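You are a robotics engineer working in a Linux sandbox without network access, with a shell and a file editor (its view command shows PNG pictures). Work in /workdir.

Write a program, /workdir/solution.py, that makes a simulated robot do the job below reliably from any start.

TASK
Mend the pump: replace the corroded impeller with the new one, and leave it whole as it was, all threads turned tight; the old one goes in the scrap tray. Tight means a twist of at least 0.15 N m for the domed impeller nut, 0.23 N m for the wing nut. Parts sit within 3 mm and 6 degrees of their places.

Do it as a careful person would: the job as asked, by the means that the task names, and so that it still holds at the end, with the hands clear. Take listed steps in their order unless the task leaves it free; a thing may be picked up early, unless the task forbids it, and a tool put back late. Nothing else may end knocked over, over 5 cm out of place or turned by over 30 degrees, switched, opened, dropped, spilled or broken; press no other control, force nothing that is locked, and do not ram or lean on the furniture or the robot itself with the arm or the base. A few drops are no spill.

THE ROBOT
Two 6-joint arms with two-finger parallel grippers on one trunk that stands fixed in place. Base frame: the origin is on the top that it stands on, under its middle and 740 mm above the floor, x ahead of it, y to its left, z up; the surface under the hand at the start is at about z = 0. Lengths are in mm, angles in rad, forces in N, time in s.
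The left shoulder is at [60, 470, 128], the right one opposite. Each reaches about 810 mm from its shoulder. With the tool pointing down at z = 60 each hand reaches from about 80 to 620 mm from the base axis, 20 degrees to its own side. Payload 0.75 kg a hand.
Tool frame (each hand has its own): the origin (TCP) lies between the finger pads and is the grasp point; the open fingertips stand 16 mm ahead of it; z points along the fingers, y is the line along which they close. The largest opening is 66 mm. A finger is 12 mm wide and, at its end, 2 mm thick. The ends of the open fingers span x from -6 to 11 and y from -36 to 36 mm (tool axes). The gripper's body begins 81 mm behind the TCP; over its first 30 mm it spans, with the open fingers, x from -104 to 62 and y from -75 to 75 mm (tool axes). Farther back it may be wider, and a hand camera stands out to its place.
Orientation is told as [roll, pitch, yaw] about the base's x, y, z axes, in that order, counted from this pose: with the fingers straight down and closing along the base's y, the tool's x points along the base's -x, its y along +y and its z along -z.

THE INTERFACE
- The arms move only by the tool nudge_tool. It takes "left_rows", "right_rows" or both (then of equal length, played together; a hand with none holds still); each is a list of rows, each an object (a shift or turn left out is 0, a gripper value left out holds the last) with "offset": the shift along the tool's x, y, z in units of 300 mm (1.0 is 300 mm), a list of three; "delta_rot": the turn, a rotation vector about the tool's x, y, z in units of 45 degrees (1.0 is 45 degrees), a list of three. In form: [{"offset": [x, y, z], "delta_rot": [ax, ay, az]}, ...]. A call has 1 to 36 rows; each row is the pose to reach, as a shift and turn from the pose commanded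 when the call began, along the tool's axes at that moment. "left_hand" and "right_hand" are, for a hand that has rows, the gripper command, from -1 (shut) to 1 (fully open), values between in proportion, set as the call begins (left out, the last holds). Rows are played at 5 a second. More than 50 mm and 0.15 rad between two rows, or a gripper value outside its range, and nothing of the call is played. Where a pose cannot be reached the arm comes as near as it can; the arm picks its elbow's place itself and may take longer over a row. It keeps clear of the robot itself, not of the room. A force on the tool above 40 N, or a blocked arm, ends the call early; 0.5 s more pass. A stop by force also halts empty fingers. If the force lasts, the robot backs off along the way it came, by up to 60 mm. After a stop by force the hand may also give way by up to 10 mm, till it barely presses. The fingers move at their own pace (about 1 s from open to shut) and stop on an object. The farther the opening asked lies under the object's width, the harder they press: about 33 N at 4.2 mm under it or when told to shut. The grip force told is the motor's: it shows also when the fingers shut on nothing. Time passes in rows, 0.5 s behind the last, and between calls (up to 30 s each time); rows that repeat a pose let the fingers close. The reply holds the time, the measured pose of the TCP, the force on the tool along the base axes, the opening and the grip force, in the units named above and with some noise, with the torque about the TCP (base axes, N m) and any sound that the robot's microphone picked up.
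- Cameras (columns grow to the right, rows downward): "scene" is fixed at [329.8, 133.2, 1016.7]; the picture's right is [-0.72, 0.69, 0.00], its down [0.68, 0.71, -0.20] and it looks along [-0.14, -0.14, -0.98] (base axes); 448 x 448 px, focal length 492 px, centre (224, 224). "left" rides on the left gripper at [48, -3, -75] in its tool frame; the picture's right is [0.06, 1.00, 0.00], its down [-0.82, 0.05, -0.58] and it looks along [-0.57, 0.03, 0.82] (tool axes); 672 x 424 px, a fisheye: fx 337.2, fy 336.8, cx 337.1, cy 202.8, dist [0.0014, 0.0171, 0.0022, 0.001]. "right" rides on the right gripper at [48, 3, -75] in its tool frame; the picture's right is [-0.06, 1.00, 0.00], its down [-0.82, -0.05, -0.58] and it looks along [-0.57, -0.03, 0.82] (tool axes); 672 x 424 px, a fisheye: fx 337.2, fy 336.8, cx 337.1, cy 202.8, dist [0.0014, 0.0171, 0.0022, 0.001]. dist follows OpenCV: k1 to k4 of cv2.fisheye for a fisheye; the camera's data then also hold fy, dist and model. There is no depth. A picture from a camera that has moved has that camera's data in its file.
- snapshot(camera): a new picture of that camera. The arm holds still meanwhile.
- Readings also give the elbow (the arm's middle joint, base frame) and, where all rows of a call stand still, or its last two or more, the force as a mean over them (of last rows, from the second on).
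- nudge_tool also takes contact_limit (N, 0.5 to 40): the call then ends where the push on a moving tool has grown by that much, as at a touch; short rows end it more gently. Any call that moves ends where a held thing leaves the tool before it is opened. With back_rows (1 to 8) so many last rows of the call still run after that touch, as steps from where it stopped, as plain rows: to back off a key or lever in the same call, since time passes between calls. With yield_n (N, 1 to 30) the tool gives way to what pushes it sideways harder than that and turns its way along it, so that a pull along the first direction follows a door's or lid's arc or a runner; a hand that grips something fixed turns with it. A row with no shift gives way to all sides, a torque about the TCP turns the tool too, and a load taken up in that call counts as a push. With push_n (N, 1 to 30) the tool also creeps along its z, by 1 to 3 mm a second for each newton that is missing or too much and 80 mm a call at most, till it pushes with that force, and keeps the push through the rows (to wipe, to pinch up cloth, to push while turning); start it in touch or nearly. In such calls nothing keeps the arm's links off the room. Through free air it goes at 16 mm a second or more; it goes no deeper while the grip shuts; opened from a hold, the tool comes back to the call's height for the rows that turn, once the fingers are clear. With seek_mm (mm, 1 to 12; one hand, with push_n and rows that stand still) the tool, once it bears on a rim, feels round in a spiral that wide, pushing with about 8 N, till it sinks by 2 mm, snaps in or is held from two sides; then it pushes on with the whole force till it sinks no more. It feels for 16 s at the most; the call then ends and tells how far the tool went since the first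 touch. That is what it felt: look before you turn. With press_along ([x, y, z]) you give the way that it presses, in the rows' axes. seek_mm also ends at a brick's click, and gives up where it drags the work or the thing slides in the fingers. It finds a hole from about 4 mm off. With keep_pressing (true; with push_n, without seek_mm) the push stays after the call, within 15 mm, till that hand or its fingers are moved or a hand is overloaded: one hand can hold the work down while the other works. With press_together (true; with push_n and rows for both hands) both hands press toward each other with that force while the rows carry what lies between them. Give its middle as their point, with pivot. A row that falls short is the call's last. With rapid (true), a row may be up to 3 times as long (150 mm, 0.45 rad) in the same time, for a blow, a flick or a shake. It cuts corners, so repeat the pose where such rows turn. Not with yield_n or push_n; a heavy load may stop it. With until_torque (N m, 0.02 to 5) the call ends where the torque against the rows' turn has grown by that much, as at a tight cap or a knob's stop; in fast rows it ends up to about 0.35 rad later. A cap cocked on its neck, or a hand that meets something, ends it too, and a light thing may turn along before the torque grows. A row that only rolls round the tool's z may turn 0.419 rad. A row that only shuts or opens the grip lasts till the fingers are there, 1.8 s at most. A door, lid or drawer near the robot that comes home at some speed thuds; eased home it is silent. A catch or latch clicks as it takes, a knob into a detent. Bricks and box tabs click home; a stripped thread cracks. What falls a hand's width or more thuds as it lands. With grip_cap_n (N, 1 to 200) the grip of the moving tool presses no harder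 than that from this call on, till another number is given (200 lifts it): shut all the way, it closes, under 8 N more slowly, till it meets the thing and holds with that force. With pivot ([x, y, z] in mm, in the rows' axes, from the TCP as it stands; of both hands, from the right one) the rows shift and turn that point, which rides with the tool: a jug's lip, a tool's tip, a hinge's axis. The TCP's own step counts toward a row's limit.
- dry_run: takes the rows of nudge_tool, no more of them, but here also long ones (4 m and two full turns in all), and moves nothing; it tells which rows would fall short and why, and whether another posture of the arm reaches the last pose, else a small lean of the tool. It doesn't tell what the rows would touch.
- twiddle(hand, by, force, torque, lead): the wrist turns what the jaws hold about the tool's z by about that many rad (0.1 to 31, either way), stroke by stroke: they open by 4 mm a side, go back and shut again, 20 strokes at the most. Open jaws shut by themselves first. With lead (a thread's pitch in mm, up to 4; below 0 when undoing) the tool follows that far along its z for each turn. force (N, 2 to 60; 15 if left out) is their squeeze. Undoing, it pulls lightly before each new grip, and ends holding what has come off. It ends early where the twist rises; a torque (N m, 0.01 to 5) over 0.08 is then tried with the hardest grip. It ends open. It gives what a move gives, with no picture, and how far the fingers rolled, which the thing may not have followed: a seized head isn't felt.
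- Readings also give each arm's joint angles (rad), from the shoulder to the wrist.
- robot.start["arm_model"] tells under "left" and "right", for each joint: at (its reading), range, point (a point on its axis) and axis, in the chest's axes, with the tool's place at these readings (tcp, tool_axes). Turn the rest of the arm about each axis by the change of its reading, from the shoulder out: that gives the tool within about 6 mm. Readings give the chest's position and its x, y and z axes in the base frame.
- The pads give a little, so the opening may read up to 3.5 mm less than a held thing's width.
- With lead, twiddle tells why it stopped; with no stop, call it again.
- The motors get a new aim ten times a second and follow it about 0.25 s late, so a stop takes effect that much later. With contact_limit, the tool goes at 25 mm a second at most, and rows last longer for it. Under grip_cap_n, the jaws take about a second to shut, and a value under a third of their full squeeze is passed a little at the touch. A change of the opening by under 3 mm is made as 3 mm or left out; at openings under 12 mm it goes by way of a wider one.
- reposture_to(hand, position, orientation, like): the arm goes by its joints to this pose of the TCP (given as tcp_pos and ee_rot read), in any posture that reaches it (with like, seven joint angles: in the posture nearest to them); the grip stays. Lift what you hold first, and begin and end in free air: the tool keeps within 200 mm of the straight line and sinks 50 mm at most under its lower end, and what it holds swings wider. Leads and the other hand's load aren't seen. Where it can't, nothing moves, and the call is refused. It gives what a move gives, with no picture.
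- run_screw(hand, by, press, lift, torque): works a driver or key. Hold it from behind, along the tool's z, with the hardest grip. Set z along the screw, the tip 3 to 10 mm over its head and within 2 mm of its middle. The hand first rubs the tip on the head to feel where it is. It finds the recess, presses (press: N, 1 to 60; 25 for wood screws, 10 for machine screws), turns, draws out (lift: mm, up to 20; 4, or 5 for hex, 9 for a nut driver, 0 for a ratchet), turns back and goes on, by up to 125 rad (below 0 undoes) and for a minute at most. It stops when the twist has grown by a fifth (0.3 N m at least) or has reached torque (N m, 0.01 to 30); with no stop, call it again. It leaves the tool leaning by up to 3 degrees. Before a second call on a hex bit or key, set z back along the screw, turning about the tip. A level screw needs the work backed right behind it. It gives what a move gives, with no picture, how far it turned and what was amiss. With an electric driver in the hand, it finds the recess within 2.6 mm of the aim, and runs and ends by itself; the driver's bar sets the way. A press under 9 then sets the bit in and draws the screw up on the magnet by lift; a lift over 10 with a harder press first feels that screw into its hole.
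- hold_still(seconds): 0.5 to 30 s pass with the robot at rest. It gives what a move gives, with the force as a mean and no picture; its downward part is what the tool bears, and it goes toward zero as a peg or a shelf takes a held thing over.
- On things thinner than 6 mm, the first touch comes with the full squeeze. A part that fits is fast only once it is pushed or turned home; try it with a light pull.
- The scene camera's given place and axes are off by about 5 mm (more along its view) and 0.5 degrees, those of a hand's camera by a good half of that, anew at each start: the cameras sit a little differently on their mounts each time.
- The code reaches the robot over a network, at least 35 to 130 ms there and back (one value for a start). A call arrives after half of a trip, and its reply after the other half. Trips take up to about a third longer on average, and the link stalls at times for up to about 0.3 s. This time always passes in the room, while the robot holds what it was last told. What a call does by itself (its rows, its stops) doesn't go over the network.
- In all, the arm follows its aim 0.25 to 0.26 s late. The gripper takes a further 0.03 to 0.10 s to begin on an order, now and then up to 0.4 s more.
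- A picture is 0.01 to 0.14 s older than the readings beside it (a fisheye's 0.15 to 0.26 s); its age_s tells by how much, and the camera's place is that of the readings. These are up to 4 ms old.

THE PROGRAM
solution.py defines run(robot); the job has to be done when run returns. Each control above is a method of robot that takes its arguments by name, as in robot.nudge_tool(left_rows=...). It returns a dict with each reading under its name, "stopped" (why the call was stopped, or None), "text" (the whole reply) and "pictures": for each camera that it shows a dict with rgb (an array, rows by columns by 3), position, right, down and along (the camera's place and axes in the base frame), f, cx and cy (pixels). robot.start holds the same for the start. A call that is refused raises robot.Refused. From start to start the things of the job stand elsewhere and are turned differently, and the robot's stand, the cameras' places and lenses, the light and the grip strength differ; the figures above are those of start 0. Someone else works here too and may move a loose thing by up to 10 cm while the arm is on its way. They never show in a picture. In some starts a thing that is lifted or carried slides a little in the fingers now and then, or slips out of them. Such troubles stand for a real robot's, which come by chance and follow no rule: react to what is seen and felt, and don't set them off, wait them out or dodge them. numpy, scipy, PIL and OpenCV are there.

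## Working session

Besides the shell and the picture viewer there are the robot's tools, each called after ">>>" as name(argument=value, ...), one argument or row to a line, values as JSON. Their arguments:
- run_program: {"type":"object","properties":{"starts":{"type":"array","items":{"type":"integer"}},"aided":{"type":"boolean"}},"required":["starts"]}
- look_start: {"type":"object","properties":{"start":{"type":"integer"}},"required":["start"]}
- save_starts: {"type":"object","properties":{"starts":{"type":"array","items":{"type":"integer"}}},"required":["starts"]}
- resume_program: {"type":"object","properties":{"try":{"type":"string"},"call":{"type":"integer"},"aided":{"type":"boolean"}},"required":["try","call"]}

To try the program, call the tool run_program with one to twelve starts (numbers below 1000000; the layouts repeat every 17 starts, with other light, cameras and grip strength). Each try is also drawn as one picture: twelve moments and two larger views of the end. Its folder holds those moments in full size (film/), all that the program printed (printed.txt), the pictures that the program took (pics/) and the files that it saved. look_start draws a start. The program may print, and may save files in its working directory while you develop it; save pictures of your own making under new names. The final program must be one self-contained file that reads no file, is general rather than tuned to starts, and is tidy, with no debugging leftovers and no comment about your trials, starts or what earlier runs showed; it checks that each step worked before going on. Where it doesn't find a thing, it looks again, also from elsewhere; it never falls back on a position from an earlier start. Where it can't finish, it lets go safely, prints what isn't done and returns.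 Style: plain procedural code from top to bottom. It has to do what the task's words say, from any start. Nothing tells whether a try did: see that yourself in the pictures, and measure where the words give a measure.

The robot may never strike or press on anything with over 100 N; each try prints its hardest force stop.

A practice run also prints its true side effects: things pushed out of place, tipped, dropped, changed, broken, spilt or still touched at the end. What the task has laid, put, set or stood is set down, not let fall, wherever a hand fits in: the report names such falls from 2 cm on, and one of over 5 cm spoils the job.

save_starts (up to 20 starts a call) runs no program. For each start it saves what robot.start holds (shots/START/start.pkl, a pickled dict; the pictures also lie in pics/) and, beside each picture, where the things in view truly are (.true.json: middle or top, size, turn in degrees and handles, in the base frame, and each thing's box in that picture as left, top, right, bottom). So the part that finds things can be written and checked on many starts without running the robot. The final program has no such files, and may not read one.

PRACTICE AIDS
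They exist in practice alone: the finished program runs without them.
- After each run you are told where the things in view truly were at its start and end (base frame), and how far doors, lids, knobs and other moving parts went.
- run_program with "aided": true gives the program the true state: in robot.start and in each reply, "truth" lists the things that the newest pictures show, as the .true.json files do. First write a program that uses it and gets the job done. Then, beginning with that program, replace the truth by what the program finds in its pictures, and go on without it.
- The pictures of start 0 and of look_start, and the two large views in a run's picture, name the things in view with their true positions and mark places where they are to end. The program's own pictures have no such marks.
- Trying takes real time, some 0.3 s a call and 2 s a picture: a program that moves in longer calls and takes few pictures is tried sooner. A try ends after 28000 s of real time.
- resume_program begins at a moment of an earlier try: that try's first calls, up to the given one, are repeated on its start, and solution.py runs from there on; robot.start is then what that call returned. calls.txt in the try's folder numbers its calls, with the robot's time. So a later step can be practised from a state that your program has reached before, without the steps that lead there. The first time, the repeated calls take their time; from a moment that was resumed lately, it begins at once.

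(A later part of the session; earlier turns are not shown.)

```bash
cd /workdir/dev; sed -n 1,480p main.py
```

```text
TRAY = shape([loop(corners(-75, 75, -65, 65), z, 18) for z in (0, 32)] + [loop(corners(-72, 72, -62, 62), z, 18) for z in (4, 32)],
             [prism(corners(*c), 0, 32) for c in ((-75, 75, -65, -62), (-75, 75, 62, 65), (-75, -72, -65, 65), (72, 75, -65, 65))]
             + [prism(corners(-75, 75, -65, 65), -3, 4)], middle=(0, 0, 16))
OPEN_PUMP = MOTOR.solids + FLANGE.solids + SHAFT.solids + moved_solids(frame([0, 0, 107]), IMPELLER.solids)
MARK = np.array([(x, y, 29.8) for x in (-1, 0, 1) for y in (-40, -37, -34)])
PITCH = 1.25
THREAD = 12 * PI
STUD_TOP = 138.0
PAD = 13.5


def bulk(*posts):
    """Points on the flanks and tops of upright posts (x, y, radius, height), to keep clear of."""
    rings = []
    for x, y, r, top in posts:
        rings += [((x, y), r, z) for z in np.linspace(0, top, int(top / 15) + 2)] + [((x, y), s, top) for s in np.arange(r, 0, -12)]
    return np.vstack([arc(c, r, z, int(r / 1.6) + 4)[:, :3] for c, r, z in rings])


def grid(x0, x1, y0, y1, step=10):
    x, y = np.mgrid[x0:x1:step, y0:y1:step]
    return np.dstack([x, y, 0 * x]).astype(float)


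MOTOR_BULK = np.vstack([bulk((0, 0, 46, 97), (0, -48, 21, 73), *[(*c, 7, 12) for c in BOLTS]), lozenge(96)[::3, :3], lozenge(85)[::3, :3],
                        grid(-66, 67, -61, 62, 11).reshape(-1, 3) + [0, 0, 6]]
                       + [line((x, 0, 96), (x, 0, STUD_TOP + 3), 8)[:, :3] for x in (-STUD - 4, 0, STUD + 4)])


def grasp(pinch, ahead=0.0, yaw=0.0, tilt=0.0, deep=0.0):
    """The tool's pose in the frame of a part that it pinches so high above its foot, so far ahead along the tool's x and so much deeper than its pads."""
    return frame([0, 0, pinch], rot([0, 0, yaw]) @ DOWN @ rot([0, tilt, 0])) @ frame([-ahead, 0, deep - PAD])


def holds(pinch, ahead, width, yaws, tilts, cost=0.0, deep=0.0):
    return [SimpleNamespace(T=grasp(pinch, ahead, yaw, tilt, deep), width=width, leeway=2.5, cost=cost + abs(tilt)) for yaw in yaws for tilt in tilts]


def list_things():
    """What is known of each thing: `rests` are the ways it can lie, `tips` the leans from which it rocks upright,
    `period` is the turn after which it looks alike and `faint` the least score of a good fit."""
    def thing(name, seat=None, mounted=True, rests=(frame(),), tips=(0.2,), faint=0.45, **kind):
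        return SimpleNamespace(name=name, seat=seat, mounted=mounted, rests=rests, tips=tips, faint=faint,
                               T=None, hand=None, held=None, lost=False, tried=[], left=0.0, turn=0.0, **kind)
    any_way, along, across, rolls = np.arange(24) * PI / 12, (0, PI), (-PI / 2, PI / 2), (0, -0.2, 0.2, -0.38, 0.38)
    slight, steep, all_round = (0, -0.2, 0.2, -0.36, 0.36), (-0.5, 0.5, -0.65, 0.65, -0.76, 0.76, -0.89), np.arange(-21, 21) * 0.15
    wing = dict(shape=WING_NUT, colour='brass', area=330, bulk=bulk((0, 0, 17, 22)), room=42, period=PI, threaded=True, pinch=5.5, width=15.7, opening=42,
                holds=holds(5.5, 0, 15.7, along, [0]) + holds(7, 3, 15.7, along, all_round, 3)
                + holds(16, 3, 33, np.add.outer(across, rolls).ravel(), all_round, 5, 2.6) + holds(15, 3, 33, across, all_round, 7, -1),
                rests=[frame(R=rot([a, 0, 0]) @ rot([0, 0, b])) for a, b in [(0, 0)] + [(PI / 2, b) for b in rolls] + [(2.1, 0), (PI, 0)]], tips=(0.15, 0.3, 0.45))
    impeller = dict(shape=IMPELLER, area=2200, bulk=bulk((0, 0, 28, 10), (0, 0, 11, 20)), room=48, period=PI / 3, threaded=False, pinch=17.0, opening=42,
                    holds=holds(17, 3, 22.3, any_way, slight + steep) + holds(5, 3, 55, any_way[::2], PI + np.array(slight + steep), 3),
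                    rests=[frame(), frame(R=DOWN)])
    S.wings = [thing('wing nut', (x, 0, 127), **wing) for x, _ in STUDS]
    S.casing = thing('casing', (0, 0, 96), shape=CASING, colour='blue', area=8000, room=82, period=PI, threaded=False,
                     bulk=bulk((0, 0, 44, 29), (0, 0, 18, 57), (0, 55, 12, 25), *[(*c, 12, 31) for c in STUDS]), pinch=37.5, opening=55,
                     holds=holds(37.5, 2.5, 35.3, across, slight[:3]) + holds(37.5, 2.5, 35.3, along, slight[:3], 0.5) + holds(44, 3, 35.3, any_way[::2], slight + steep, 3))
    S.dome = thing('domed nut', (0, 0, 127), shape=DOMED_NUT, colour='steel', area=380, bulk=bulk((0, 0, 10, 19)), room=42, period=0.1,
                   threaded=True, pinch=6.3, width=18.6, opening=35, faint=0.38, tips=(0.15, 0.3, 0.45),
                   holds=holds(6.3, 0, 18.6, any_way, [0]) + holds(7.5, 3, 18.6, any_way[::2], all_round, 3, 1.0),
                   rests=[frame(R=rot([a, 0, 0])) for a in (0, PI / 2, PI)])
    S.old = thing('corroded impeller', (0, 0, 107), colour='green', faint=0.33, **impeller)
    S.new = thing('new impeller', (0, 0, 107), False, colour='brass', faint=0.4, tips=(0.3, 0.7, 1.0, 1.15, 1.27), **impeller)
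    S.tray = thing('scrap tray', None, False, shape=TRAY, colour='red', area=17000, room=110, period=PI,
                   bulk=np.vstack([TRAY.edges[:, :3], bulk((0, 0, 50, 4))]))
    S.things = [*S.wings, S.casing, S.dome, S.old, S.new, S.tray]
    S.clutter, S.wood, S.scenes, S.main = np.zeros((0, 3)), {}, [], None


def load(hand):
    return next((part for part in S.things if part.hand == hand), None)


def seat(part, above=0.0):
    return pump_pose() @ frame(np.add(part.seat, [0, 0, above]))


def off_axis(p):
    return norm(p[:2] - pump_pose()[:2, 3])


def where(part):
    """A thing's pose: in a hand, on the pump (a nut has `left` radians to go to its seat) or where it was last seen."""
    if part.hand:
        return tool(part.hand) @ part.held
    return swung(seat(part, np.clip(part.left, 0, THREAD) * PITCH / (2 * PI)), part.turn) if part.mounted else part.T


def pump_shape():
    """The pump as it now stands."""
    pieces = [(MOTOR, frame())]
    if S.casing.mounted:
        pieces += [(CASING, frame(S.casing.seat))] + [(WING_HUB, inv(pump_pose()) @ where(nut)) for nut in S.wings if nut.mounted]
    else:
        pieces += [(FLANGE, frame())] + [(SHAFT, frame())] * (not S.old.mounted and not S.new.mounted)
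    return joined(*pieces)


# ---------------------------------------------------------------- seeing

def look_up(pic, image, P):
    """The image's values where the picture shows the points P, and which of them it shows."""
    C = apply(inv(pic.pose), P)
    uv = project(pic, C)
    shown = in_picture(pic, uv) & (C[:, 2] > 0) & ~hidden(C, np.zeros(3), pic.blocks)
    u, v = np.where(shown[:, None], uv, 0).round().astype(int).T
    return image[v, u], shown


def tints(pic):
    """Red over green, green over blue, and brightness, as logarithms."""
    if pic.tints is None:
        red, green, blue = cv2.split(np.log(cv2.GaussianBlur(pic.rgb.astype(np.float32), (0, 0), 1.2) + 6))
        pic.tints = np.dstack([red - green, green - blue, green])
    return pic.tints


def learn_wood(pics):
    """The bench's tint in each camera, from which all colours are counted."""
    for camera in {pic.hand for pic in pics}:
        samples = [look_up(pic, tints(pic), grid(40, 280, -380, 380).reshape(-1, 3)) for pic in pics if pic.hand == camera]
        S.wood[camera] = np.median(np.vstack([values[shown] for values, shown in samples]), 0)


def coloured(pic, colour):
    red, yellow, light = cv2.split(tints(pic) - S.wood[pic.hand])
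    masks = {'blue': red + yellow < -0.6, 'red': (red > 0.1) & (red - yellow > 0.3), 'brass': (yellow > 0.22) & (red < 0.35) | (pic.rgb[..., 0] > 250),
             'green': (red < -0.16) & (yellow > -0.2), 'grey': (red + yellow < -0.14) & (red + yellow > -0.6)}
    masks['steel'] = masks['grey'] & (light > -0.55)
    return (masks[colour] if colour in masks else ~np.any([*masks.values(), light < -1.4], 0)).astype(np.uint8)


def blobs(pic, mask, area, z):
    """Where the mask's patches of about this area lie, if they are at the height z."""
    v, u = np.mgrid[0:mask.shape[0]:4, 0:mask.shape[1]:4]
    ground = apply(inv(pic.pose), on_level(pic, np.c_[u.ravel(), v.ravel()] + 1.5, 0))
    mask = mask * cv2.resize(np.uint8(~hidden(ground, np.zeros(3), pic.blocks).reshape(u.shape)), mask.shape[::-1], interpolation=cv2.INTER_NEAREST)
    _, _, stats, middles = cv2.connectedComponentsWithStats(cv2.morphologyEx(mask, cv2.MORPH_CLOSE, np.ones((3, 3))))
    P = on_level(pic, middles, z)
    size = stats[:, 4] * (norm(P - pic.pose[:3, 3], axis=1) / pic.f[0]) ** 2 / area
    return P[(size > 0.3) & (size < 2.2) & (stats[:, 4] > 40) & (np.abs(P[:, 0] - 150) < 400) & (np.abs(P[:, 1]) < 560)]


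def fit_near(pic, thing, poses, reach, spread, tries=4):
    """The best fit of a shape near any of these poses, with its own pose in the base frame."""
    fit = search(pic, [inv(pic.pose) @ T for T in poses], thing, reach, spread, tries)
    fit.pose = pic.pose @ fit.T
    return fit


def middle(thing):
    return apply(where(thing), thing.shape.middle)


def settled(T, thing):
    """The pose T, tipped about the thing's middle into the way that it lies on a flat top, unless it leans on something."""
    if thing is S.dome and abs(T[2, 2]) < 0.98:
        T = T @ upright([0, 0, 0], np.arctan2(-T[2, 0], T[2, 1]))
    ups = [a * rest[2, :3] for rest in thing.rests for a in ([1, 1, 1], [-1, -1, 1])]
    tip = np.cross(max(ups, key=lambda up: up @ T[2, :3]), T[2, :3])
    return T @ twist(np.r_[0, 0, 0, tip], thing.shape.middle) if norm(tip) < 0.12 or in_the_open(thing, T) else T


def in_the_open(thing, T):
    """Whether a thing at T has nothing near it to lean on."""
    return not S.main or cKDTree(obstacles(thing)[:, :2]).query(apply(T, thing.bulk)[:, :2])[0].min() > 8


def lying_at(thing, p, step):
    """All ways in which a thing can lie with its middle at the point p."""
    poses = [swung(rest, a) for rest in thing.rests for a in np.arange(0, thing.period if abs(rest[2, 2]) > 0.9 else 2 * PI, step)]
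    return [frame(p - apply(T, thing.shape.middle)) @ T for T in poses]


def propped(thing):
    """The ways in which an impeller that is over the pump can lean on the shaft with its back."""
    if thing.shape is not IMPELLER or off_axis(middle(thing)) > 45:
        return []
    return [pump_pose() @ upright([0, 0, 0], a) @ frame([22, 0, 127.5], rot([0, 0.97, 0])) @ upright(-thing.shape.middle, b)
            for b in np.arange(0, thing.period, 0.21) for a in np.arange(36) * PI / 18]


def see_pump(pic, hints=()):
    """Fit the pump in a hand's picture and learn from it how that arm and the pump stand to each other."""
    own, blocks = 14 * HANDS.index(pic.hand), pic.blocks
    S.P[own:own + 8, own:own + 8] += 6e-4 ** 2 * np.eye(8)
    thing, slack = pump_shape(), np.array([0.5, 0.5, 0.4, 0.003, 0.003, 0.003])
    expect = lambda x: inv(camera_pose(pic, x)) @ pump_pose(x)
    T, H = foresee(expect, thing.middle)
    spread = H @ S.P @ H.T + np.diag(np.square(2 * slack))
    doubt = np.sqrt(np.diag(spread))
    reach = int(np.clip(3 * doubt[:3].max() * pic.f[0] / norm(apply(T, thing.middle)), 12, 70))
    draws = S.dice.multivariate_normal(np.zeros(6), spread, int(np.clip(2000 * doubt[3:].max() - 20, 0, 90)))
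    fit = search(pic, [T, *hints] + [T @ twist(x, thing.middle) for x in draws], thing, reach, spread, 2 + len(draws) // 10)
    miss = untwist(inv(T) @ fit.T, thing.middle)
    if fit.score < 0.45 + 0.001 * len(draws) or fit.count < 60 or miss @ np.linalg.solve(spread, miss) > 40:
        return False
    learn(expect, fit, thing.middle, slack)
    place_camera(pic)
    pic.blocks = blocks
    return True


def marked_side(pics, T):
    """The casing's pose T or its half turn, whichever has the yellow mark in the right place."""
    yellow = []
    poses = T, T @ upright([0, 0, 0], PI)
    for pose in poses:
        samples = [look_up(pic, tints(pic)[..., 1], apply(pose, MARK)) for pic in pics]
        yellow.append(max([values[shown].mean() for values, shown in samples if shown.any()], default=-0.1))
    return poses[np.argmax(yellow)]


def keyed_side(pic, T):
    """Of the six poses in which the impeller's vanes look alike, the one that puts the keyway where the picture has it."""
    poses = [T @ upright([0, 0, 0], k * PI / 3) for k in range(6 if lean(T) < 0.7 else 1)]
    scores = [refine(pic, inv(pic.pose) @ pose, KEYWAY, [0.2] * 3 + [0.005] * 3, (1, 1)).score for pose in poses]
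    return poses[np.argmax(scores)] if max(scores) > scores[0] + 0.1 else T


def fit_pump_at(pic, p):
    """The best fit of the pump near the point p, with the camera's own place and tilt still in doubt."""
    thing, spread = pump_shape(), [15, 15, 15, 0.1, 0.1, 0.1]
    fit = fit_near(pic, thing, [upright([*p[:2], 0], a) for a in np.arange(0, PI, 0.2)], 30, spread)
    for size in (1, 0.6, 0.4):
        draws = S.dice.normal(0, size, (40, 6)) * [0, 0, 18, 0.07, 0.07, 0.05]
        poses = [fit.pose @ upright([0, 0, 0], k * PI) @ twist(x, thing.middle) for k, x in enumerate(draws)]
        fit = max(fit, fit_near(pic, thing, poses, 16, spread, 5), key=lambda f: f.merit)
    return fit


def find_pump(pics):
    """Find the pump in the hands' pictures; whether both hands have seen it."""
    fits = sorted(((fit_pump_at(pic, p), pic) for pic in pics for p in blobs(pic, coloured(pic, 'blue'), 10000, 105)), key=lambda f: -f[0].merit)
    if not fits or fits[0][0].score < 0.48:
        return False
    S.x[28:31] = *apply(fits[0][0].pose, [0, 0, 110])[:2], heading(fits[0][0].pose)
    seen = [pic for fit, pic in fits if see_pump(pic, [fit.T @ upright([0, 0, 0], PI * round((heading(fit.pose) - S.x[30]) / PI))])]
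    for pic in pics:
        place_camera(pic)
    S.x[30] = heading(marked_side(seen, seat(S.casing)))
    return {pic.hand for pic in seen} == set(HANDS)


def shows(pic, colour, P):
    """The share of the points P that have this colour, of those that the picture shows; and those that have not."""
    has, shown = look_up(pic, coloured(pic, colour), P)
    return (has[shown].sum() + 1) / (shown.sum() + 1), P[shown & (has == 0)]


def contrast(pic, thing, T):
    """How much more of the thing's colour the picture has inside its outline at T than in a ring round it."""
    centre = apply(T, thing.shape.middle)
    spokes = apply(T, thing.shape.edges[::3, :3]) - centre
    ring = arc(O, 1.25 * norm(spokes, axis=1).max(), 0, 30)[:, :3] @ np.linalg.svd([centre - pic.pose[:3, 3]])[2][::-1]
    return shows(pic, thing.colour, centre + 0.7 * spokes)[0] - shows(pic, thing.colour, centre + ring)[0]


def without_others(pic, thing):
    """The picture with the known parts blocked out that might be taken for this thing."""
    view = SimpleNamespace(**vars(pic))
    for other in (*S.wings, S.dome, S.old, S.new):
        alike = other.colour == thing.colour or not other.mounted
        if alike and other is not thing and not other.lost and not other.hand and where(other) is not None:
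            fit = fit_near(pic, other.shape, [where(other)], 15, [4, 4, 3, 0.02, 0.02, 0.1], 1)
            T, margin = (fit.T, 1.0) if fit.score > other.faint and fit.count > 90 else (inv(pic.pose) @ where(other), 4.0)
            view.blocks = view.blocks + [solid(apply(T, other.shape.edges[::3, :3]), margin)]
    return view


def impossible(pic, thing, T):
    """Whether a thing at T would be sunk in the bench, or is in truth the pump's own steel or seal, which look much like the parts."""
    p = np.r_[apply(inv(pump_pose()) @ T, thing.shape.middle), 1]
    rim = on_level(pic, project(pic, apply(inv(pic.pose) @ T, arc(O, 27.5, 0, 24)[:, :3])), 97)
    seal = thing.shape is IMPELLER and T[2, 2] < 0 and np.mean([33 < off_axis(point) < 44 for point in rim]) > 0.6
    return underside(thing, T) < -9 or seal or thing is S.dome and any((planes @ p).max() < 6 for planes in OPEN_PUMP)


def fit_coloured(pic, thing, poses, reach, spread, tries):
    """The best fit of a thing near these poses, scored by its colour too."""
    fit = fit_near(pic, thing.shape, poses, reach, spread, tries)
    bonus = min(0.3 * (contrast(pic, thing, fit.pose) - 0.6), 0.08) - impossible(pic, thing, fit.pose)
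    fit.score, fit.merit = fit.score + bonus, fit.merit + bonus * fit.count
    return fit


def fit_loose(pic, thing, poses, reach, shift, any_lean):
    """Fit a loose thing near these poses, leaving out what the pump hides; with `any_lean`, however it may lean on its neighbours."""
    view = SimpleNamespace(**vars(pic))
    if off_axis(poses[0][:3, 3]) > 12:
        view.blocks = pic.blocks + moved_solids(inv(pic.pose) @ pump_pose(), pump_shape().solids)
    fits = [fit_coloured(view, thing, list(same_rest), reach, [shift, shift, 3, 0.025, 0.025, 0.1], 5)
            for _, same_rest in groupby(poses, lambda T: T[2, :3].round(2).tolist())]
    flat = fit = max(fits, key=lambda f: f.merit)
    for size in (0.25, 0.5, 0.25, 0.12) if any_lean and not in_the_open(thing, fit.pose) else ():
        draws = S.dice.normal(0, 1, (max(80, len(poses)), 6)) * [2, 2, 4, size, size, size]
        poses = [poses[k % len(poses)] @ twist(x, thing.shape.middle) for k, x in enumerate(draws)]
        fit = max(fit, fit_coloured(view, thing, poses, reach, [5, 5, 5, 0.2, 0.2, 0.2], 10), key=lambda f: f.merit)
        poses = [fit.pose]
    return fit if fit.merit > 1.2 * flat.merit + 2 else flat


def ruled_out(thing, p):
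    """Whether the thing has twice been sought at the point p in vain."""
    return sum(norm(p[:2] - q[:2]) < 20 for q in thing.tried) > 1


def find(thing, pics, near=None, within=np.inf):
    """Find a thing on the bench or on top of the pump by its colour and outline, so far at most from the point `near`."""
    barred = cKDTree(np.vstack([S.clutter[S.clutter[:, 2] > 90], S.robot_bulk[S.robot_bulk[:, 2] < 40]])[:, :2])
    best, most = None, -np.inf
    for pic in pics:
        pic = without_others(pic, thing)
        for top in (0,) if thing.T is None else (0, 100, 112, 126):
            for p in blobs(pic, coloured(pic, thing.colour), thing.area, top + thing.shape.middle[2]):
                away = 0 if near is None else norm(p[:2] - near[:2])
                possible = off_axis(p) < 70 if top else off_axis(p) > thing.room and barred.query(p[:2])[0] > 9
                if possible and away < within and not ruled_out(thing, p):
                    fit = fit_loose(pic, thing, lying_at(thing, p, 0.22), int(0.3 * thing.room), 8, False)
                    if fit.score > thing.faint - 0.08 and fit.count > 40 and fit.merit - 0.05 * away > most:
                        best, most = fit, fit.merit - 0.05 * away
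    if best:
        thing.T = settled(best.pose, thing)
    return best is not None


def see_loose(pic, thing, wide=False):
    """Fit a thing near where it is thought to lie; with `wide`, whichever way it lies."""
    pic = without_others(pic, thing)
    fit = fit_loose(pic, thing, [thing.T], 24, 4, False)
    if wide:
        other = fit_loose(pic, thing, lying_at(thing, middle(thing), 0.18) + propped(thing), 52, 4, True)
        fit = other if other.merit > fit.merit + 5 or fit.score < thing.faint else fit
    if fit.score < thing.faint or fit.count < 50:
        return False
    thing.T = settled(keyed_side(pic, fit.pose) if thing is S.new else fit.pose, thing)
    if wide and thing is S.casing:
        thing.T = marked_side([pic], thing.T)
    return True


def look(hand):
    """A picture from a hand, which also shows anew how its load sits in the fingers."""
    pic, part = snapshot(hand), load(hand)
    if part:
        slides = [twist(np.array([0, 0, dz, 0, a, 0]), np.array([3, 0, PAD])) for dz in (0, 4, 10) for a in (-0.3, -0.12, 0, 0.12, 0.3)]
        turns = [upright([0, 0, 0], a * PI / 18) for a in (-2, -1, 1, 2, 3)] * (part is S.new)
        others = [slide @ part.held for slide in slides] + [part.held @ turn for turn in turns]
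        fits = [fit_near(pic, part.shape, [pic.tool @ part.held], 12, [2, 2, 2, 0.02, 0.02, 0.06], 2),
                fit_near(pic, part.shape, [pic.tool @ held for held in others], 30, [4, 4, 4, 0.1, 0.1, 0.1], 5)]
        for fit in sorted(fits, key=lambda f: -f.merit - 8 * (f is fits[0])):
            held = inv(pic.tool) @ fit.pose
            if fit.score > part.faint and abs(held[1, 2]) < 0.1 and abs(apply(held, [0, 0, part.pinch])[1]) < 2.5:
                part.held = inv(pic.tool) @ keyed_side(pic, fit.pose) if part is S.new else held
                break
        pic.blocks += moved_solids(inv(pic.mount) @ part.held, part.shape.solids)
    return pic


# ---------------------------------------------------------------- room to move

def shoulder(hand):
    return apply(S.chest, S.arms[hand].points[1])


def bearing(hand, p):
    d = p[:2] - shoulder(hand)[:2]
    return np.arctan2(d[1], d[0])


def wrist(hand, T):
    return apply(T @ inv(S.arms[hand].tool), S.arms[hand].points[4])


def posture(hand, T):
    """How much of the arm's length a pose of the tool takes, and how far it bends the wrist."""
    arm = S.arms[hand]
    upper, fore = norm(arm.points[2] - arm.points[1]), norm(arm.points[4] - arm.points[2])
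    d = wrist(hand, T) - shoulder(hand)
    slope = np.arcsin(d[2] / norm(d)) - np.arccos(np.clip((fore ** 2 + d @ d - upper ** 2) / (2 * fore * norm(d)), -1, 1))
    return norm(d) / (upper + fore), np.arccos(np.r_[d[:2] / norm(d[:2]) * np.cos(slope), np.sin(slope)] @ T[:3, 2])


def robot_bulk():
    """The trunk's foot and leaning mast, and the feet of the arms."""
    mast = [arc((-15 - 0.322 * (z - 137), 0), 22, z, 12)[:, :3] for z in range(137, 480, 15)]
    feet = [(*shoulder(hand)[:2], r, top) for hand in HANDS for r, top in ((105, 30), (60, 170))]
    return np.vstack([bulk((0, 0, 45, 110), (-5, 0, 30, 140), *feet), *mast])


def map_bench(pics):
    """Note what else stands on the bench: where no picture shows it bare.
    The wider a thing's foot, the taller it is taken to be, with a sloping front and steep sides."""
    cells = grid(-300, 560, -520, 521)
    taken = np.ones(cells.shape[:2], bool)
    for pic in pics:
        bare, shown = look_up(pic, cv2.erode(coloured(pic, 'bare'), np.ones((5, 5))), cells.reshape(-1, 3))
        taken &= ~(shown & (bare > 0)).reshape(taken.shape)
    S.clutter = np.zeros((0, 3))
    taken &= cKDTree(obstacles()[:, :2]).query(cells[..., :2])[0] > 22
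    taken = cv2.morphologyEx(cv2.morphologyEx(np.uint8(taken), cv2.MORPH_OPEN, np.ones((3, 3))), cv2.MORPH_CLOSE, np.ones((7, 7)))
    cells[..., 2] = np.minimum(15 + 19 * distance_transform_edt(taken, (1, 3)), 270)
    S.clutter = cells[taken > 0]


def obstacles(*leave_out, pump=True):
    placed = [apply(where(thing), thing.bulk) for thing in S.things
              if thing not in leave_out and not thing.hand and not thing.lost and (pump or not thing.mounted)]
    return np.vstack([S.robot_bulk, S.clutter, *placed] + ([apply(pump_pose(), MOTOR_BULK)] if pump else []))


def hand_boxes(opening, between):
    """The hand as boxes (x, y either way and z, each from and to); the fingers leave a gap of `between`."""
    side, inner = opening / 2, max(between / 2, 0)
    return np.array([[-4.5, 10.3, inner, side + 6, 8, 16.3], [-8.5, 12.5, inner, side + 10.5, -3, 8], [-17, 18, inner, side + 20, -28, -3],
                     [-24, 21, 0, side + 31, -78, -28], [-30, 32, 0, 76, -100, -78],
                     [-118, -30, 0, 28, -140, -88], [32, 64, 0, 10, -100, -70], [-35, 35, 0, 35, -230, -100]])


def distances(T, opening, points, between=0.0):
    """How far the nearer points are from the hand at the pose T."""
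    x0, x1, y0, y1, z0, z1 = hand_boxes(opening, between).T[..., None]
    x, y, z = apply(inv(T), points[norm(points[:, :2] - T[:2, 3], axis=1) < 220]).T
    return np.sqrt((x - np.clip(x, x0, x1)) ** 2 + (abs(y) - np.clip(abs(y), y0, y1)) ** 2 + (z - np.clip(z, z0, z1)) ** 2).min(0)


def clearance(T, opening, points, between=0.0):
    """The room round the hand at the pose T, with the bench counted in, which the fingertips may all but touch."""
    x0, x1, _, y1, _, z1 = np.vstack([hand_boxes(opening, 0)[3:], [-1.3, 8.5, 0, opening / 2, 0, 16.3]]).T
    lowest = T[2, 3] + np.minimum(x0 * T[2, 0], x1 * T[2, 0]) - y1 * abs(T[2, 1]) + z1 * T[2, 2]
    return min(distances(T, opening, points, between).min(initial=30), lowest[:-1].min(), 30 * (lowest[-1] > 0.5))


def tall_clutter():
    """The cells of clutter that may belong to something tall."""
    tall = S.clutter[S.clutter[:, 2] > 90, :2]
    return S.clutter[cKDTree(tall).query(S.clutter[:, :2])[0] < 60] if len(tall) else S.clutter[:0]


def level(part=None):
    """The height at which the TCP passes over the pump with this part."""
    return (168 if S.casing.mounted else 160) + PAD + (part.pinch if part else 5)


def upward_wrist(T):
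    """Whether the fingers point down, more or less, and close about level."""
    return T[2, 2] < -0.37 and abs(T[2, 1]) < 0.4


def unease(hand, T, opening, points, walls):
    """How badly a pose suits a hand that comes down and in along its fingers; infinite where it cannot be taken."""
    x, y, _ = wrist(hand, T)
    past_the_mast = x < 45 and y * shoulder(hand)[1] < 0
    if past_the_mast or not upward_wrist(T):
        return np.inf
    out = backed(T, 50)
    high = at_height(out, max(level(), out[2, 3])) if T[2, 2] < -0.9 else raised(out, 35)
    reach, bend = np.array([posture(hand, pose) for pose in (T, high)]).T
    wound = abs(wrap(heading(T) - bearing(hand, T[:3, 3])))
    if reach.max() > 0.975 or wound > 2.75 or bend.max() > 2.12 or bend.min() < 0.3:
        return np.inf
    room = min(clearance(pose, opening, points, opening - 26) for pose in (T, backed(T, 12), backed(T, 25), out, raised(out, 45)))
    crowding = np.count_nonzero(distances(T, opening, walls * [1, 1, 0] + [0, 0, T[2, 3] + 95]) < 15)
    strain = 20 * max(reach.max() - 0.88, 0) + 3 * max(0.7 - bend.min(), 0) + 0.1 * wound + 4 * (1 + T[2, 2]) + 5 * abs(T[2, 1])
    return np.inf if room < 2 else 0.003 * (30 - room) ** 2 + 12 / room + 0.05 * crowding + strain


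def home(hand):
    return downward(shoulder(hand) * [1, 0.85, 0] + [250, 0, 320])


def within_reach(hand, T):
    start = home(hand)
    q = solve_arm(hand, start, S.arms[hand].at)
    return q is not None and route(hand, T, 60, start, q) is not None


def clear_way(hand, path, points):
    """Whether the hand and its load keep clear of the points along a path."""
    part, tree = load(hand), cKDTree(points)
```

```bash
cd /workdir/dev; sed -n 480,900p main.py
```

```text
    part, tree = load(hand), cKDTree(points)
    poses = [true_pose(hand, q, S.x)[0] for q in path]
    return all(clearance(T, 66, points) > 5 and (not part or tree.query(apply(T @ part.held, part.bulk))[0].min() > 10) for T in poses)


def round_pump(part, inner, outer):
    """Stops for a load between a pose over the pump and one beside it, going round on the side away from the trunk.
    A part that could roll crosses the pump's edge along the bench, the casing between the studs."""
    pump = pump_pose() @ upright([0, 0, 0], PI * (inv(pump_pose())[1, 3] > 0))
    p, q = ((inv(pump) @ T @ part.held)[:2, 3] for T in (inner, outer))
    first, last = np.copysign(0.7 if part is S.casing else 1.5, p[0] + 0.1 * q[0]), np.arctan2(*q)
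    angles = np.linspace(first, last, int(np.ceil(abs(last - first) / 0.8 - 0.06)), endpoint=False)
    return [frame(pump[:3, :2] @ ((85 + 0.7 * part.room) * np.array([np.sin(a), np.cos(a)]) - p)) @ inner for a in angles]


def ways(hand, start, goal):
    """Ways up, across and down to the goal, each as the stops before it; the lower and safer ones come first."""
    part = load(hand)
    top = level(part)
    lifted = lambda T, z: at_height(T, max(T[2, 3], z))
    inner, outer = sorted((start, goal), key=lambda T: off_axis(T[:3, 3]))
    if part and off_axis(inner[:3, 3]) < 75 < off_axis(outer[:3, 3]):
        for z in (max(top - 90, outer[2, 3]), top):
            stops = [lifted(inner, top)] + [at_height(T, z if k else top) for k, T in enumerate(round_pump(part, inner, outer))] + [lifted(outer, z)]
            yield stops if inner is start else stops[::-1]
    low = [(z, 0) for z in (top - 112, top - 70) if max(start[2, 3], goal[2, 3]) < z + 25]
    for z, outward in low + [(top, 0), (top, 40), (top + 35, 0), (top + 35, 80), (top + 35, 150), (top + 70, 0)]:
        up, over = lifted(start, z), lifted(goal, z)
        yield [up] + [frame((up[:3, 3] + over[:3, 3]) / 2 + [outward, 0, 0], up[:3, :3])] * bool(outward) + [over]


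def way_to(hand, goal):
    """A path to the goal that keeps clear of everything; None if there is none."""
    start = tool(hand)
    miss = gap(start, goal)
    if (norm(miss[:2]) < 20 or norm(miss[:3]) < 45) and norm(miss[3:]) < 0.2:
        path = route(hand, goal, 15)
        return path and path + path[-1:] * (len(path) > 1)
    points = obstacles() if S.main else S.robot_bulk
    for stops in ways(hand, start, goal):
        path, at = [S.arms[hand].q], start
        for stop in stops + [goal]:
            leg = route(hand, stop, 35, at, path[-1])
            if leg is None or stop is not stops[0] and stop is not goal and not clear_way(hand, leg[:-1], points):
                break
            path, at = path + (leg + leg[-1:]) * bool(norm(gap(at, stop)) > 1e-6), stop
        else:
            return path[1:]
    return None


def travel(hand, goal, opening=None):
    """Go to the goal by a clear way; the other hand makes way first."""
    other = HANDS[1 - HANDS.index(hand)]
    if S.main and norm(tool(other)[:3, 3] - home(other)[:3, 3]) > 40 and norm(goal[:3, 3] - home(hand)[:3, 3]) > 1:
        travel(other, home(other))
    path = way_to(hand, goal)
    if not path:
        raise Mishap(f'the {hand} hand finds no clear way to {goal[:3, 3].round()}')
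    play(hand, path + path[-1:], opening=None if load(hand) else opening)


def free_spot(part, hands):
    """A piece of bare bench near the pump and away from the edges, in reach of these hands, with room for the part and the gripper.
    The best places are kept for the casing and the domed nut while these have still to come off."""
    points = obstacles(part)
    for first in (S.casing, S.dome) if S.old.mounted else ():
        if first is part:
            break
        if first.mounted:
            points = np.vstack([points, bulk((*free_spot(first, [S.main])[:2], first.room - 20, 30))])
    ground = ConvexHull(np.vstack([S.robot_bulk[S.robot_bulk[:, 2] < 1], apply(pump_pose(), MOTOR_BULK), apply(S.tray.T, S.tray.bulk)])[:, :2])
    cells = grid(-100, 450, -450, 451).reshape(-1, 3)
    overhang = (cells[:, :2] @ ground.equations[:, :2].T + ground.equations[:, 2]).max(1) + 0.6 * part.room
    spare = cKDTree(points[:, :2]).query(cells[:, :2])[0] - part.room
    head_room = cKDTree(np.vstack([points[points[:, 2] > 80], tall_clutter()])[:, :2]).query(cells[:, :2])[0]
    reach = np.array([norm(cells[:, :2] - shoulder(hand)[:2], axis=1) for hand in hands])
    cost = (norm(cells - pump_pose()[:3, 3], axis=1) / 100 + np.maximum(20 - spare, 0) / 20 + np.maximum(130 - head_room, 0) / 15
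            + np.maximum(reach.max(0) - 450, 0) / 30 + np.maximum(220 - reach.min(0), 0) / 30
            + np.maximum(overhang, 0) / 60 + np.maximum(60 - cells[:, 0], 0) / 30)
    cost[(spare < 0) | (head_room < 88) | (reach.max(0) > 600) | (overhang > 100)] = np.inf
    if not np.isfinite(cost).any():
        raise Failed(f'there is no room to set the {part.name} down')
    return cells[cost.argmin()]


# ---------------------------------------------------------------- looking for things

def look_round(hand, p, z, back=0.0):
    """Pictures four ways round from above the point p, as far as the hand can get there."""
    yaws = bearing(hand, np.array(p)) + np.array([-0.75, -0.25, 0.25, 0.75]) * PI
    if wrap(heading(tool(hand)) - bearing(hand, tool(hand)[:3, 3])) > 0:
        yaws = yaws[::-1]
    for yaw in yaws:
        T = downward([*p[:2], z], yaw) @ frame([back, 0, 0])
        if way_to(hand, T):
            travel(hand, T, 66)
            yield look(hand)


def overview():
    """A picture of the whole bench, with the hands out of the way."""
    for hand in HANDS:
        travel(hand, home(hand))
    pic = snapshot('scene')
    pic.pose = S.scenes[0].pose if S.scenes else pic.pose
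    return pic


def newcomers(part):
    """Where the scene camera shows something of the part's size, off its seat, that was there neither at first nor before this step."""
    pic = overview()
    changes = [pic.tones - earlier.tones for earlier in S.scenes]
    new = np.uint8(np.min([norm(change - np.median(change, (0, 1)), axis=2) for change in changes], 0) > 25)
    own = apply(inv(pic.pose) @ seat(part), part.shape.middle)
    cv2.circle(new, project(pic, own)[0].astype(int).tolist(), int((part.room - 25) * pic.f[0] / own[2]), 0, -1)
    low, high = (blobs(pic, new, 1.3 * part.area, top + part.shape.middle[2]) for top in (0, 110))
    low = low[~hidden(low, pic.pose[:3, 3], moved_solids(pump_pose(), OPEN_PUMP))]
    return [*low, *[p for p in high if off_axis(p) < 70]]


def views(p):
    """Pictures of the bench round the point p from ever more places."""
    hands = sorted(HANDS, key=lambda hand: norm(shoulder(hand)[:2] - p[:2]))
    yield from look_round(hands[0], p, 225, 30)
    for hand in hands:
        yield from look_round(hand, shoulder(hand) * [1, 0.5, 0] + [90, 0, 0], 320)
    yield overview()


def inspect(part):
    """Look at a part from close by, to see exactly how it lies."""
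    points, walls, p = obstacles(part), tall_clutter(), middle(part)
    screen = moved_solids(pump_pose(), pump_shape().solids) if off_axis(p) > 12 else []
    options = []
    for away, tilt in ((58, 0), (58, 0.5), (58, -0.5), (110, 0), (110, 0.5), (110, -0.5), (170, 0)):
        for hand in HANDS:
            for yaw in np.arange(12) * PI / 6:
                T = backed(downward(p, yaw) @ frame(R=rot([0, tilt, 0])), away)
                cost = unease(hand, T, part.opening, points, walls) + posture(hand, T)[0] + away / 25 + S.dice.random()
                cost += abs(tilt) + 0.3 * abs(wrap(yaw - heading(tool(hand))))
                if np.isfinite(cost):
                    options.append((cost + 20 * hidden(apply(part.T, part.bulk), (T @ S.arms[hand].mount)[:3, 3], screen).mean(), hand, T))
    for _, hand, T in sorted(options, key=lambda option: option[0])[:12]:
        if within_reach(hand, T) and way_to(hand, T):
            travel(hand, T, part.opening)
            return see_loose(look(hand), part, wide=True)
    return False


def back_on_pump(pic, part):
    """Whether a part that was let go has come to rest on its stud or shaft."""
    heights = (0, 7.7) if part.threaded else (0,)
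    turns = np.arange(0, part.period, 0.15) if part.threaded else (0,)
    fit = fit_near(pic, part.shape, [swung(seat(part, z), a) for z in heights for a in turns], 8, [1, 1, 3, 0.02, 0.02, 0.1])
    off = apply(inv(seat(part)) @ fit.pose, [0, 0, 0])
    if fit.score < part.faint + 0.03 or norm(off[:2]) > 2.5 or off[2] > heights[-1] + 6:
        return False
    part.mounted, part.left = True, max(off[2], 0) * 2 * PI / PITCH * part.threaded
    part.turn = (heading(fit.pose) - heading(seat(part))) * part.threaded
    return True


def seen_seated(part, hand):
    """Look whether a part that the hand has let go sits on its seat, and again from higher up if in doubt."""
    if back_on_pump(look(hand), part):
        return True
    move(hand, raised(tool(hand), 20), 10)
    pic = look(hand)
    see_pump(pic)
    return back_on_pump(pic, part)


def track_down(thing, p):
    """Look for a thing from the point p on: where the scene has changed, else by its looks."""
    near_seat = thing.seat is not None and norm(seat(thing)[:2, 3] - p[:2]) < 15
    for place in sorted(newcomers(thing) if thing.seat else [], key=lambda place: norm(place - p))[:4]:
        if not ruled_out(thing, place):
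            thing.T = frame(place - thing.shape.middle)
            thing.tried.append(place)
            if inspect(thing):
                return True
    for count, pic in enumerate(views(p)):
        if pic.hand and near_seat and see_pump(pic) and back_on_pump(pic, thing):
            return True
        if find(thing, [pic], p, 200 if count < 4 else np.inf):
            thing.tried.append(middle(thing))
            if thing is S.tray or inspect(thing):
                return True
    thing.tried = []
    return False


def hunt(thing):
    """Find a thing that is not where it was thought to be."""
    thing.lost = True
    p = pump_pose()[:3, 3] if thing.T is None else middle(thing)
    if not track_down(thing, p) and not track_down(thing, p):
        raise Failed(f'the {thing.name} is nowhere to be seen')
    thing.lost = False


def survey():
    """Calibrate the cameras, find the pump, the tray and the new impeller, and map the bench."""
    S.robot_bulk = robot_bulk()
    pics = [overview()]
    for place in ([90, 0, 0], [190, 0, 0]):
        for hand in HANDS:
            for pic in look_round(hand, shoulder(hand) * [1, 0.5, 0] + place, 320):
                S.calibrated[hand] = S.calibrated[hand] or calibrate_mount(pic)
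                place_camera(pic)
                pics.append(pic)
            travel(hand, home(hand))
        learn_wood(pics)
        if all(S.calibrated.values()) and find_pump(pics[1:]):
            break
    else:
        raise Failed('the pump was not found')
    S.main = min(HANDS, key=lambda hand: norm(shoulder(hand) - pump_pose()[:3, 3]))
    fit = fit_near(pics[0], pump_shape(), [pump_pose()], 26, [12, 12, 8, 0.005, 0.005, 0.01])
    if fit.score > 0.5:
        pics[0].pose = pump_pose() @ inv(fit.T)
    S.scenes = pics[:1]
    for thing in (S.tray, S.new):
        thing.lost = not find(thing, pics)
    map_bench(pics)
    if S.tray.lost:
        hunt(S.tray)
    if S.new.lost or not inspect(S.new):
        hunt(S.new)


# ---------------------------------------------------------------- picking and placing

def over_seat(part, T):
    return norm(T[:2, 3] - seat(part)[:2, 3]) < 5


def underside(part, T):
    return apply(T, part.bulk if part is S.casing else part.shape.edges[:, :3])[:, 2].min()


def surroundings(part, T):
    """What the hand has to keep clear of when the part is at T."""
    points = obstacles(part, pump=not over_seat(part, T))
    return points[points[:, 2] > underside(part, T) + 2]


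def askew(part, held):
    """Whether a part sits in the fingers so that it cannot be fitted: too steeply, or a nut off the wrist's axis."""
    if part.threaded:
        return held[2, 2] > -np.cos(0.08) or abs(held[0, 3]) > 2.9 or held[2, 3] > PAD + part.pinch + 7
    return held[2, 2] > -np.cos(0.45)


def spread_for(part, width):
    return min(66, max(part.opening, width + 14))


def targets(part, held, spot):
    """Poses for a part that sits so in the fingers, each with its cost. With no spot, they are on its seat.
    On a spot, upright is best, then a lean from which it rocks upright, then any other way that it can lie."""
    yaws = np.arange(12) * PI / 6
    if spot is None:
        return [] if askew(part, held) else [(0, swung(seat(part), yaw)) for yaw in (yaws if part.threaded else [0])]
    out = []
    for rest in part.rests:
        for tip in {0.0} | {side * tip for tip in (part.tips if rest is part.rests[0] else part.tips[:2]) for side in (-1, 1)}:
            T = rest @ frame(R=rot(tip * held[1, :3]))
            T[:3, 3] -= [*apply(T, part.shape.middle)[:2], underside(part, T)]
            if upward_wrist(T @ inv(held)):
                out += [(25 * (1 - rest[2, 2]) + 8 * abs(tip), upright(spot, yaw) @ T) for yaw in yaws]
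    return sorted(out, key=lambda target: target[0])


def best_target(part, hand, held, width, spot, turned_from, limit=np.inf):
    """Of the part's targets, the one that suits the hand best, with its cost; None if none costs less than the limit."""
    points, walls, best = surroundings(part, seat(part) if spot is None else frame(spot)), tall_clutter(), None
    for cost, T in targets(part, held, spot):
        pose = T @ inv(held)
        if cost < limit:
            cost += unease(hand, pose, spread_for(part, width), points, walls) + 0.1 * abs(wrap(heading(pose) - turned_from))
            if cost < limit and within_reach(hand, pose) and within_reach(hand, backed(pose, 55)):
                limit, best = cost, T
    return best, limit


def rough_holds(part, T):
    """Holds that take a nut by its middle however it lies, only to get it into the open."""
    out = []
    for yaw in np.arange(24) * PI / 12:
        P = apply(upright([0, 0, 0], -yaw) @ T, part.shape.edges[:, :3])
        centre = upright([0, 0, 0], yaw) @ frame([P[:, 0].mean(), (P[:, 1].min() + P[:, 1].max()) / 2, P[:, 2].min()])
        out += [SimpleNamespace(T=inv(T) @ centre @ grasp(7.5, 3, 0, tilt), width=np.ptp(P[:, 1]), leeway=30, cost=10 + S.dice.random())
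                for tilt in np.arange(-5, 7) * 0.15]
    return out


def plan(part, hand, spot, rough=False):
    """The hold that best suits the part both where it is and at its target, with its cost; None if there is none."""
    source, walls = where(part), tall_clutter()
    if abs(underside(part, source)) < 4:
        source = raised(source, -underside(part, source))
    points = surroundings(part, source)
    ways = [(unease(hand, source @ hold.T, spread_for(part, hold.width), points, walls) + hold.cost, hold)
            for hold in (rough_holds(part, source) if rough else part.holds) if spot is not None or not askew(part, inv(hold.T))]
    best, least = None, np.inf
    for cost, hold in sorted(ways, key=lambda way: way[0]):
        pose = source @ hold.T
        if cost < least:
            target, more = best_target(part, hand, inv(hold.T), hold.width, spot, heading(pose), least - cost)
            if target is not None and within_reach(hand, pose) and within_reach(hand, backed(pose, 55)):
                best, least = hold, cost + more
    return best, least


def target_now(part, spot):
    """The best target for the part as it is now held."""
    return best_target(part, part.hand, part.held, S.now[part.hand + '_width'], spot, heading(tool(part.hand)))[0]


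def shut_on(hand, width, under=2.5, over=2.5):
    found = S.arms[hand].grip = relax(hand, 5, opening=0)[hand + '_width']
    if not max(width - under, 6) < found < width + over:
        raise Mishap(f'the fingers closed to {found} mm instead of {width}')


def lose(part, why):
    part.T, part.hand, part.mounted, part.lost = where(part), None, False, True
    raise Mishap(f'the {part.name} {why}')


def check_load(hand):
    """Tell from the opening whether the hand still holds its load as it took it. A wing nut may be left hanging by its wings."""
    part, arm, width = load(hand), S.arms[hand], S.now[hand + '_width']
    if part and width < max(arm.grip - 4, 2):
        if part.shape is not WING_NUT or not 2 < width < 6:
            lose(part, 'has slipped out of the fingers')
        part.held, arm.grip = raised(part.held, 8), width
        raise Mishap(f'the {part.name} hangs by its wings')


def take_over(part, hand, T):
    """Note that the hand now carries the part, which stands at T."""
    part.hand, part.held, part.mounted, part.lost, part.tried = hand, inv(tool(hand)) @ T, False, False, []
    check_load(hand)
    weigh_anew(hand, part)
    look(hand)


def weigh_anew(hand, part):
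    """A load changes how far the arm droops and sags."""
    change = 0.008 if part is S.casing else 0.003
    S.arms[hand].doubt[1:5, 0, 0] += change ** 2
    own = 14 * HANDS.index(hand) + 6
    S.P[own:own + 2, own:own + 2] += (change / 4) ** 2 * np.eye(2)


def take(part, hand, hold):
    """Pick a part up or pull it off the pump."""
    for away in (34 if part.mounted else 50, 16):
        T = where(part)
        travel(hand, backed(T @ hold.T, away), spread_for(part, hold.width))
        pic = look(hand)
        if part.mounted:
            see_pump(pic)
        elif not see_loose(pic, part, wide=part.threaded and away > 16):
            part.lost = True
            raise Mishap(f'the {part.name} is not where it was')
        turned = gap(T, where(part))[3:]
        if norm(turned) > 0.5 or part.threaded and norm(turned[:2]) > 0.12:
            raise Mishap(f'the {part.name} lies otherwise than it seemed')
    T = where(part)
    move(hand, T @ hold.T, 6)
    trim(hand, T @ hold.T, 1.0)
    part.lost = not part.mounted
    shut_on(hand, hold.width, hold.leeway)
    take_over(part, hand, T)
    start = tool(hand)
    if over_seat(part, T):
        move(hand, raised(start, 50 if part is S.casing else 36), 4, free=False)
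    else:
        move(hand, raised(backed(start, 40), 5), 12)
    if tool(hand)[2, 3] < start[2, 3] + (38 if part is S.casing else 20):
        raise Mishap('it does not come away')


def urge(hand, start, step):
    """Send the hand up or down by a step, and farther while it neither moves nor feels a force; whether it has moved."""
    z = tool(hand)[2, 3]
    for share in (1, 1.6, 2.2):
        force = move(hand, at_height(start, z + share * step), 2.5, free=False)[hand + '_wrist_force'][2]
        if (tool(hand)[2, 3] - z) / step > 0.33:
            return True
        if force * np.sign(step) < -6.5:
            break
    return False


def press(hand, step):
    """Lower the hand in short steps, so that it never presses hard, until it goes no farther."""
    start = tool(hand)
    for _ in range(14):
        if not urge(hand, start, -step):
            return


def release(part):
    """Let go of a part that stands on something, and draw back."""
    hand = part.hand
    relax(hand, 2)
    part.T, part.hand = settled(where(part), part), None
    relax(hand, 4, opening=spread_for(part, S.now[hand + '_width']))
    weigh_anew(hand, part)
    move(hand, backed(tool(hand), 32), 10)


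def hover(part, T, above):
    held = part.held
    travel(part.hand, raised(T, above) @ inv(held))
    pic = look(part.hand)
```

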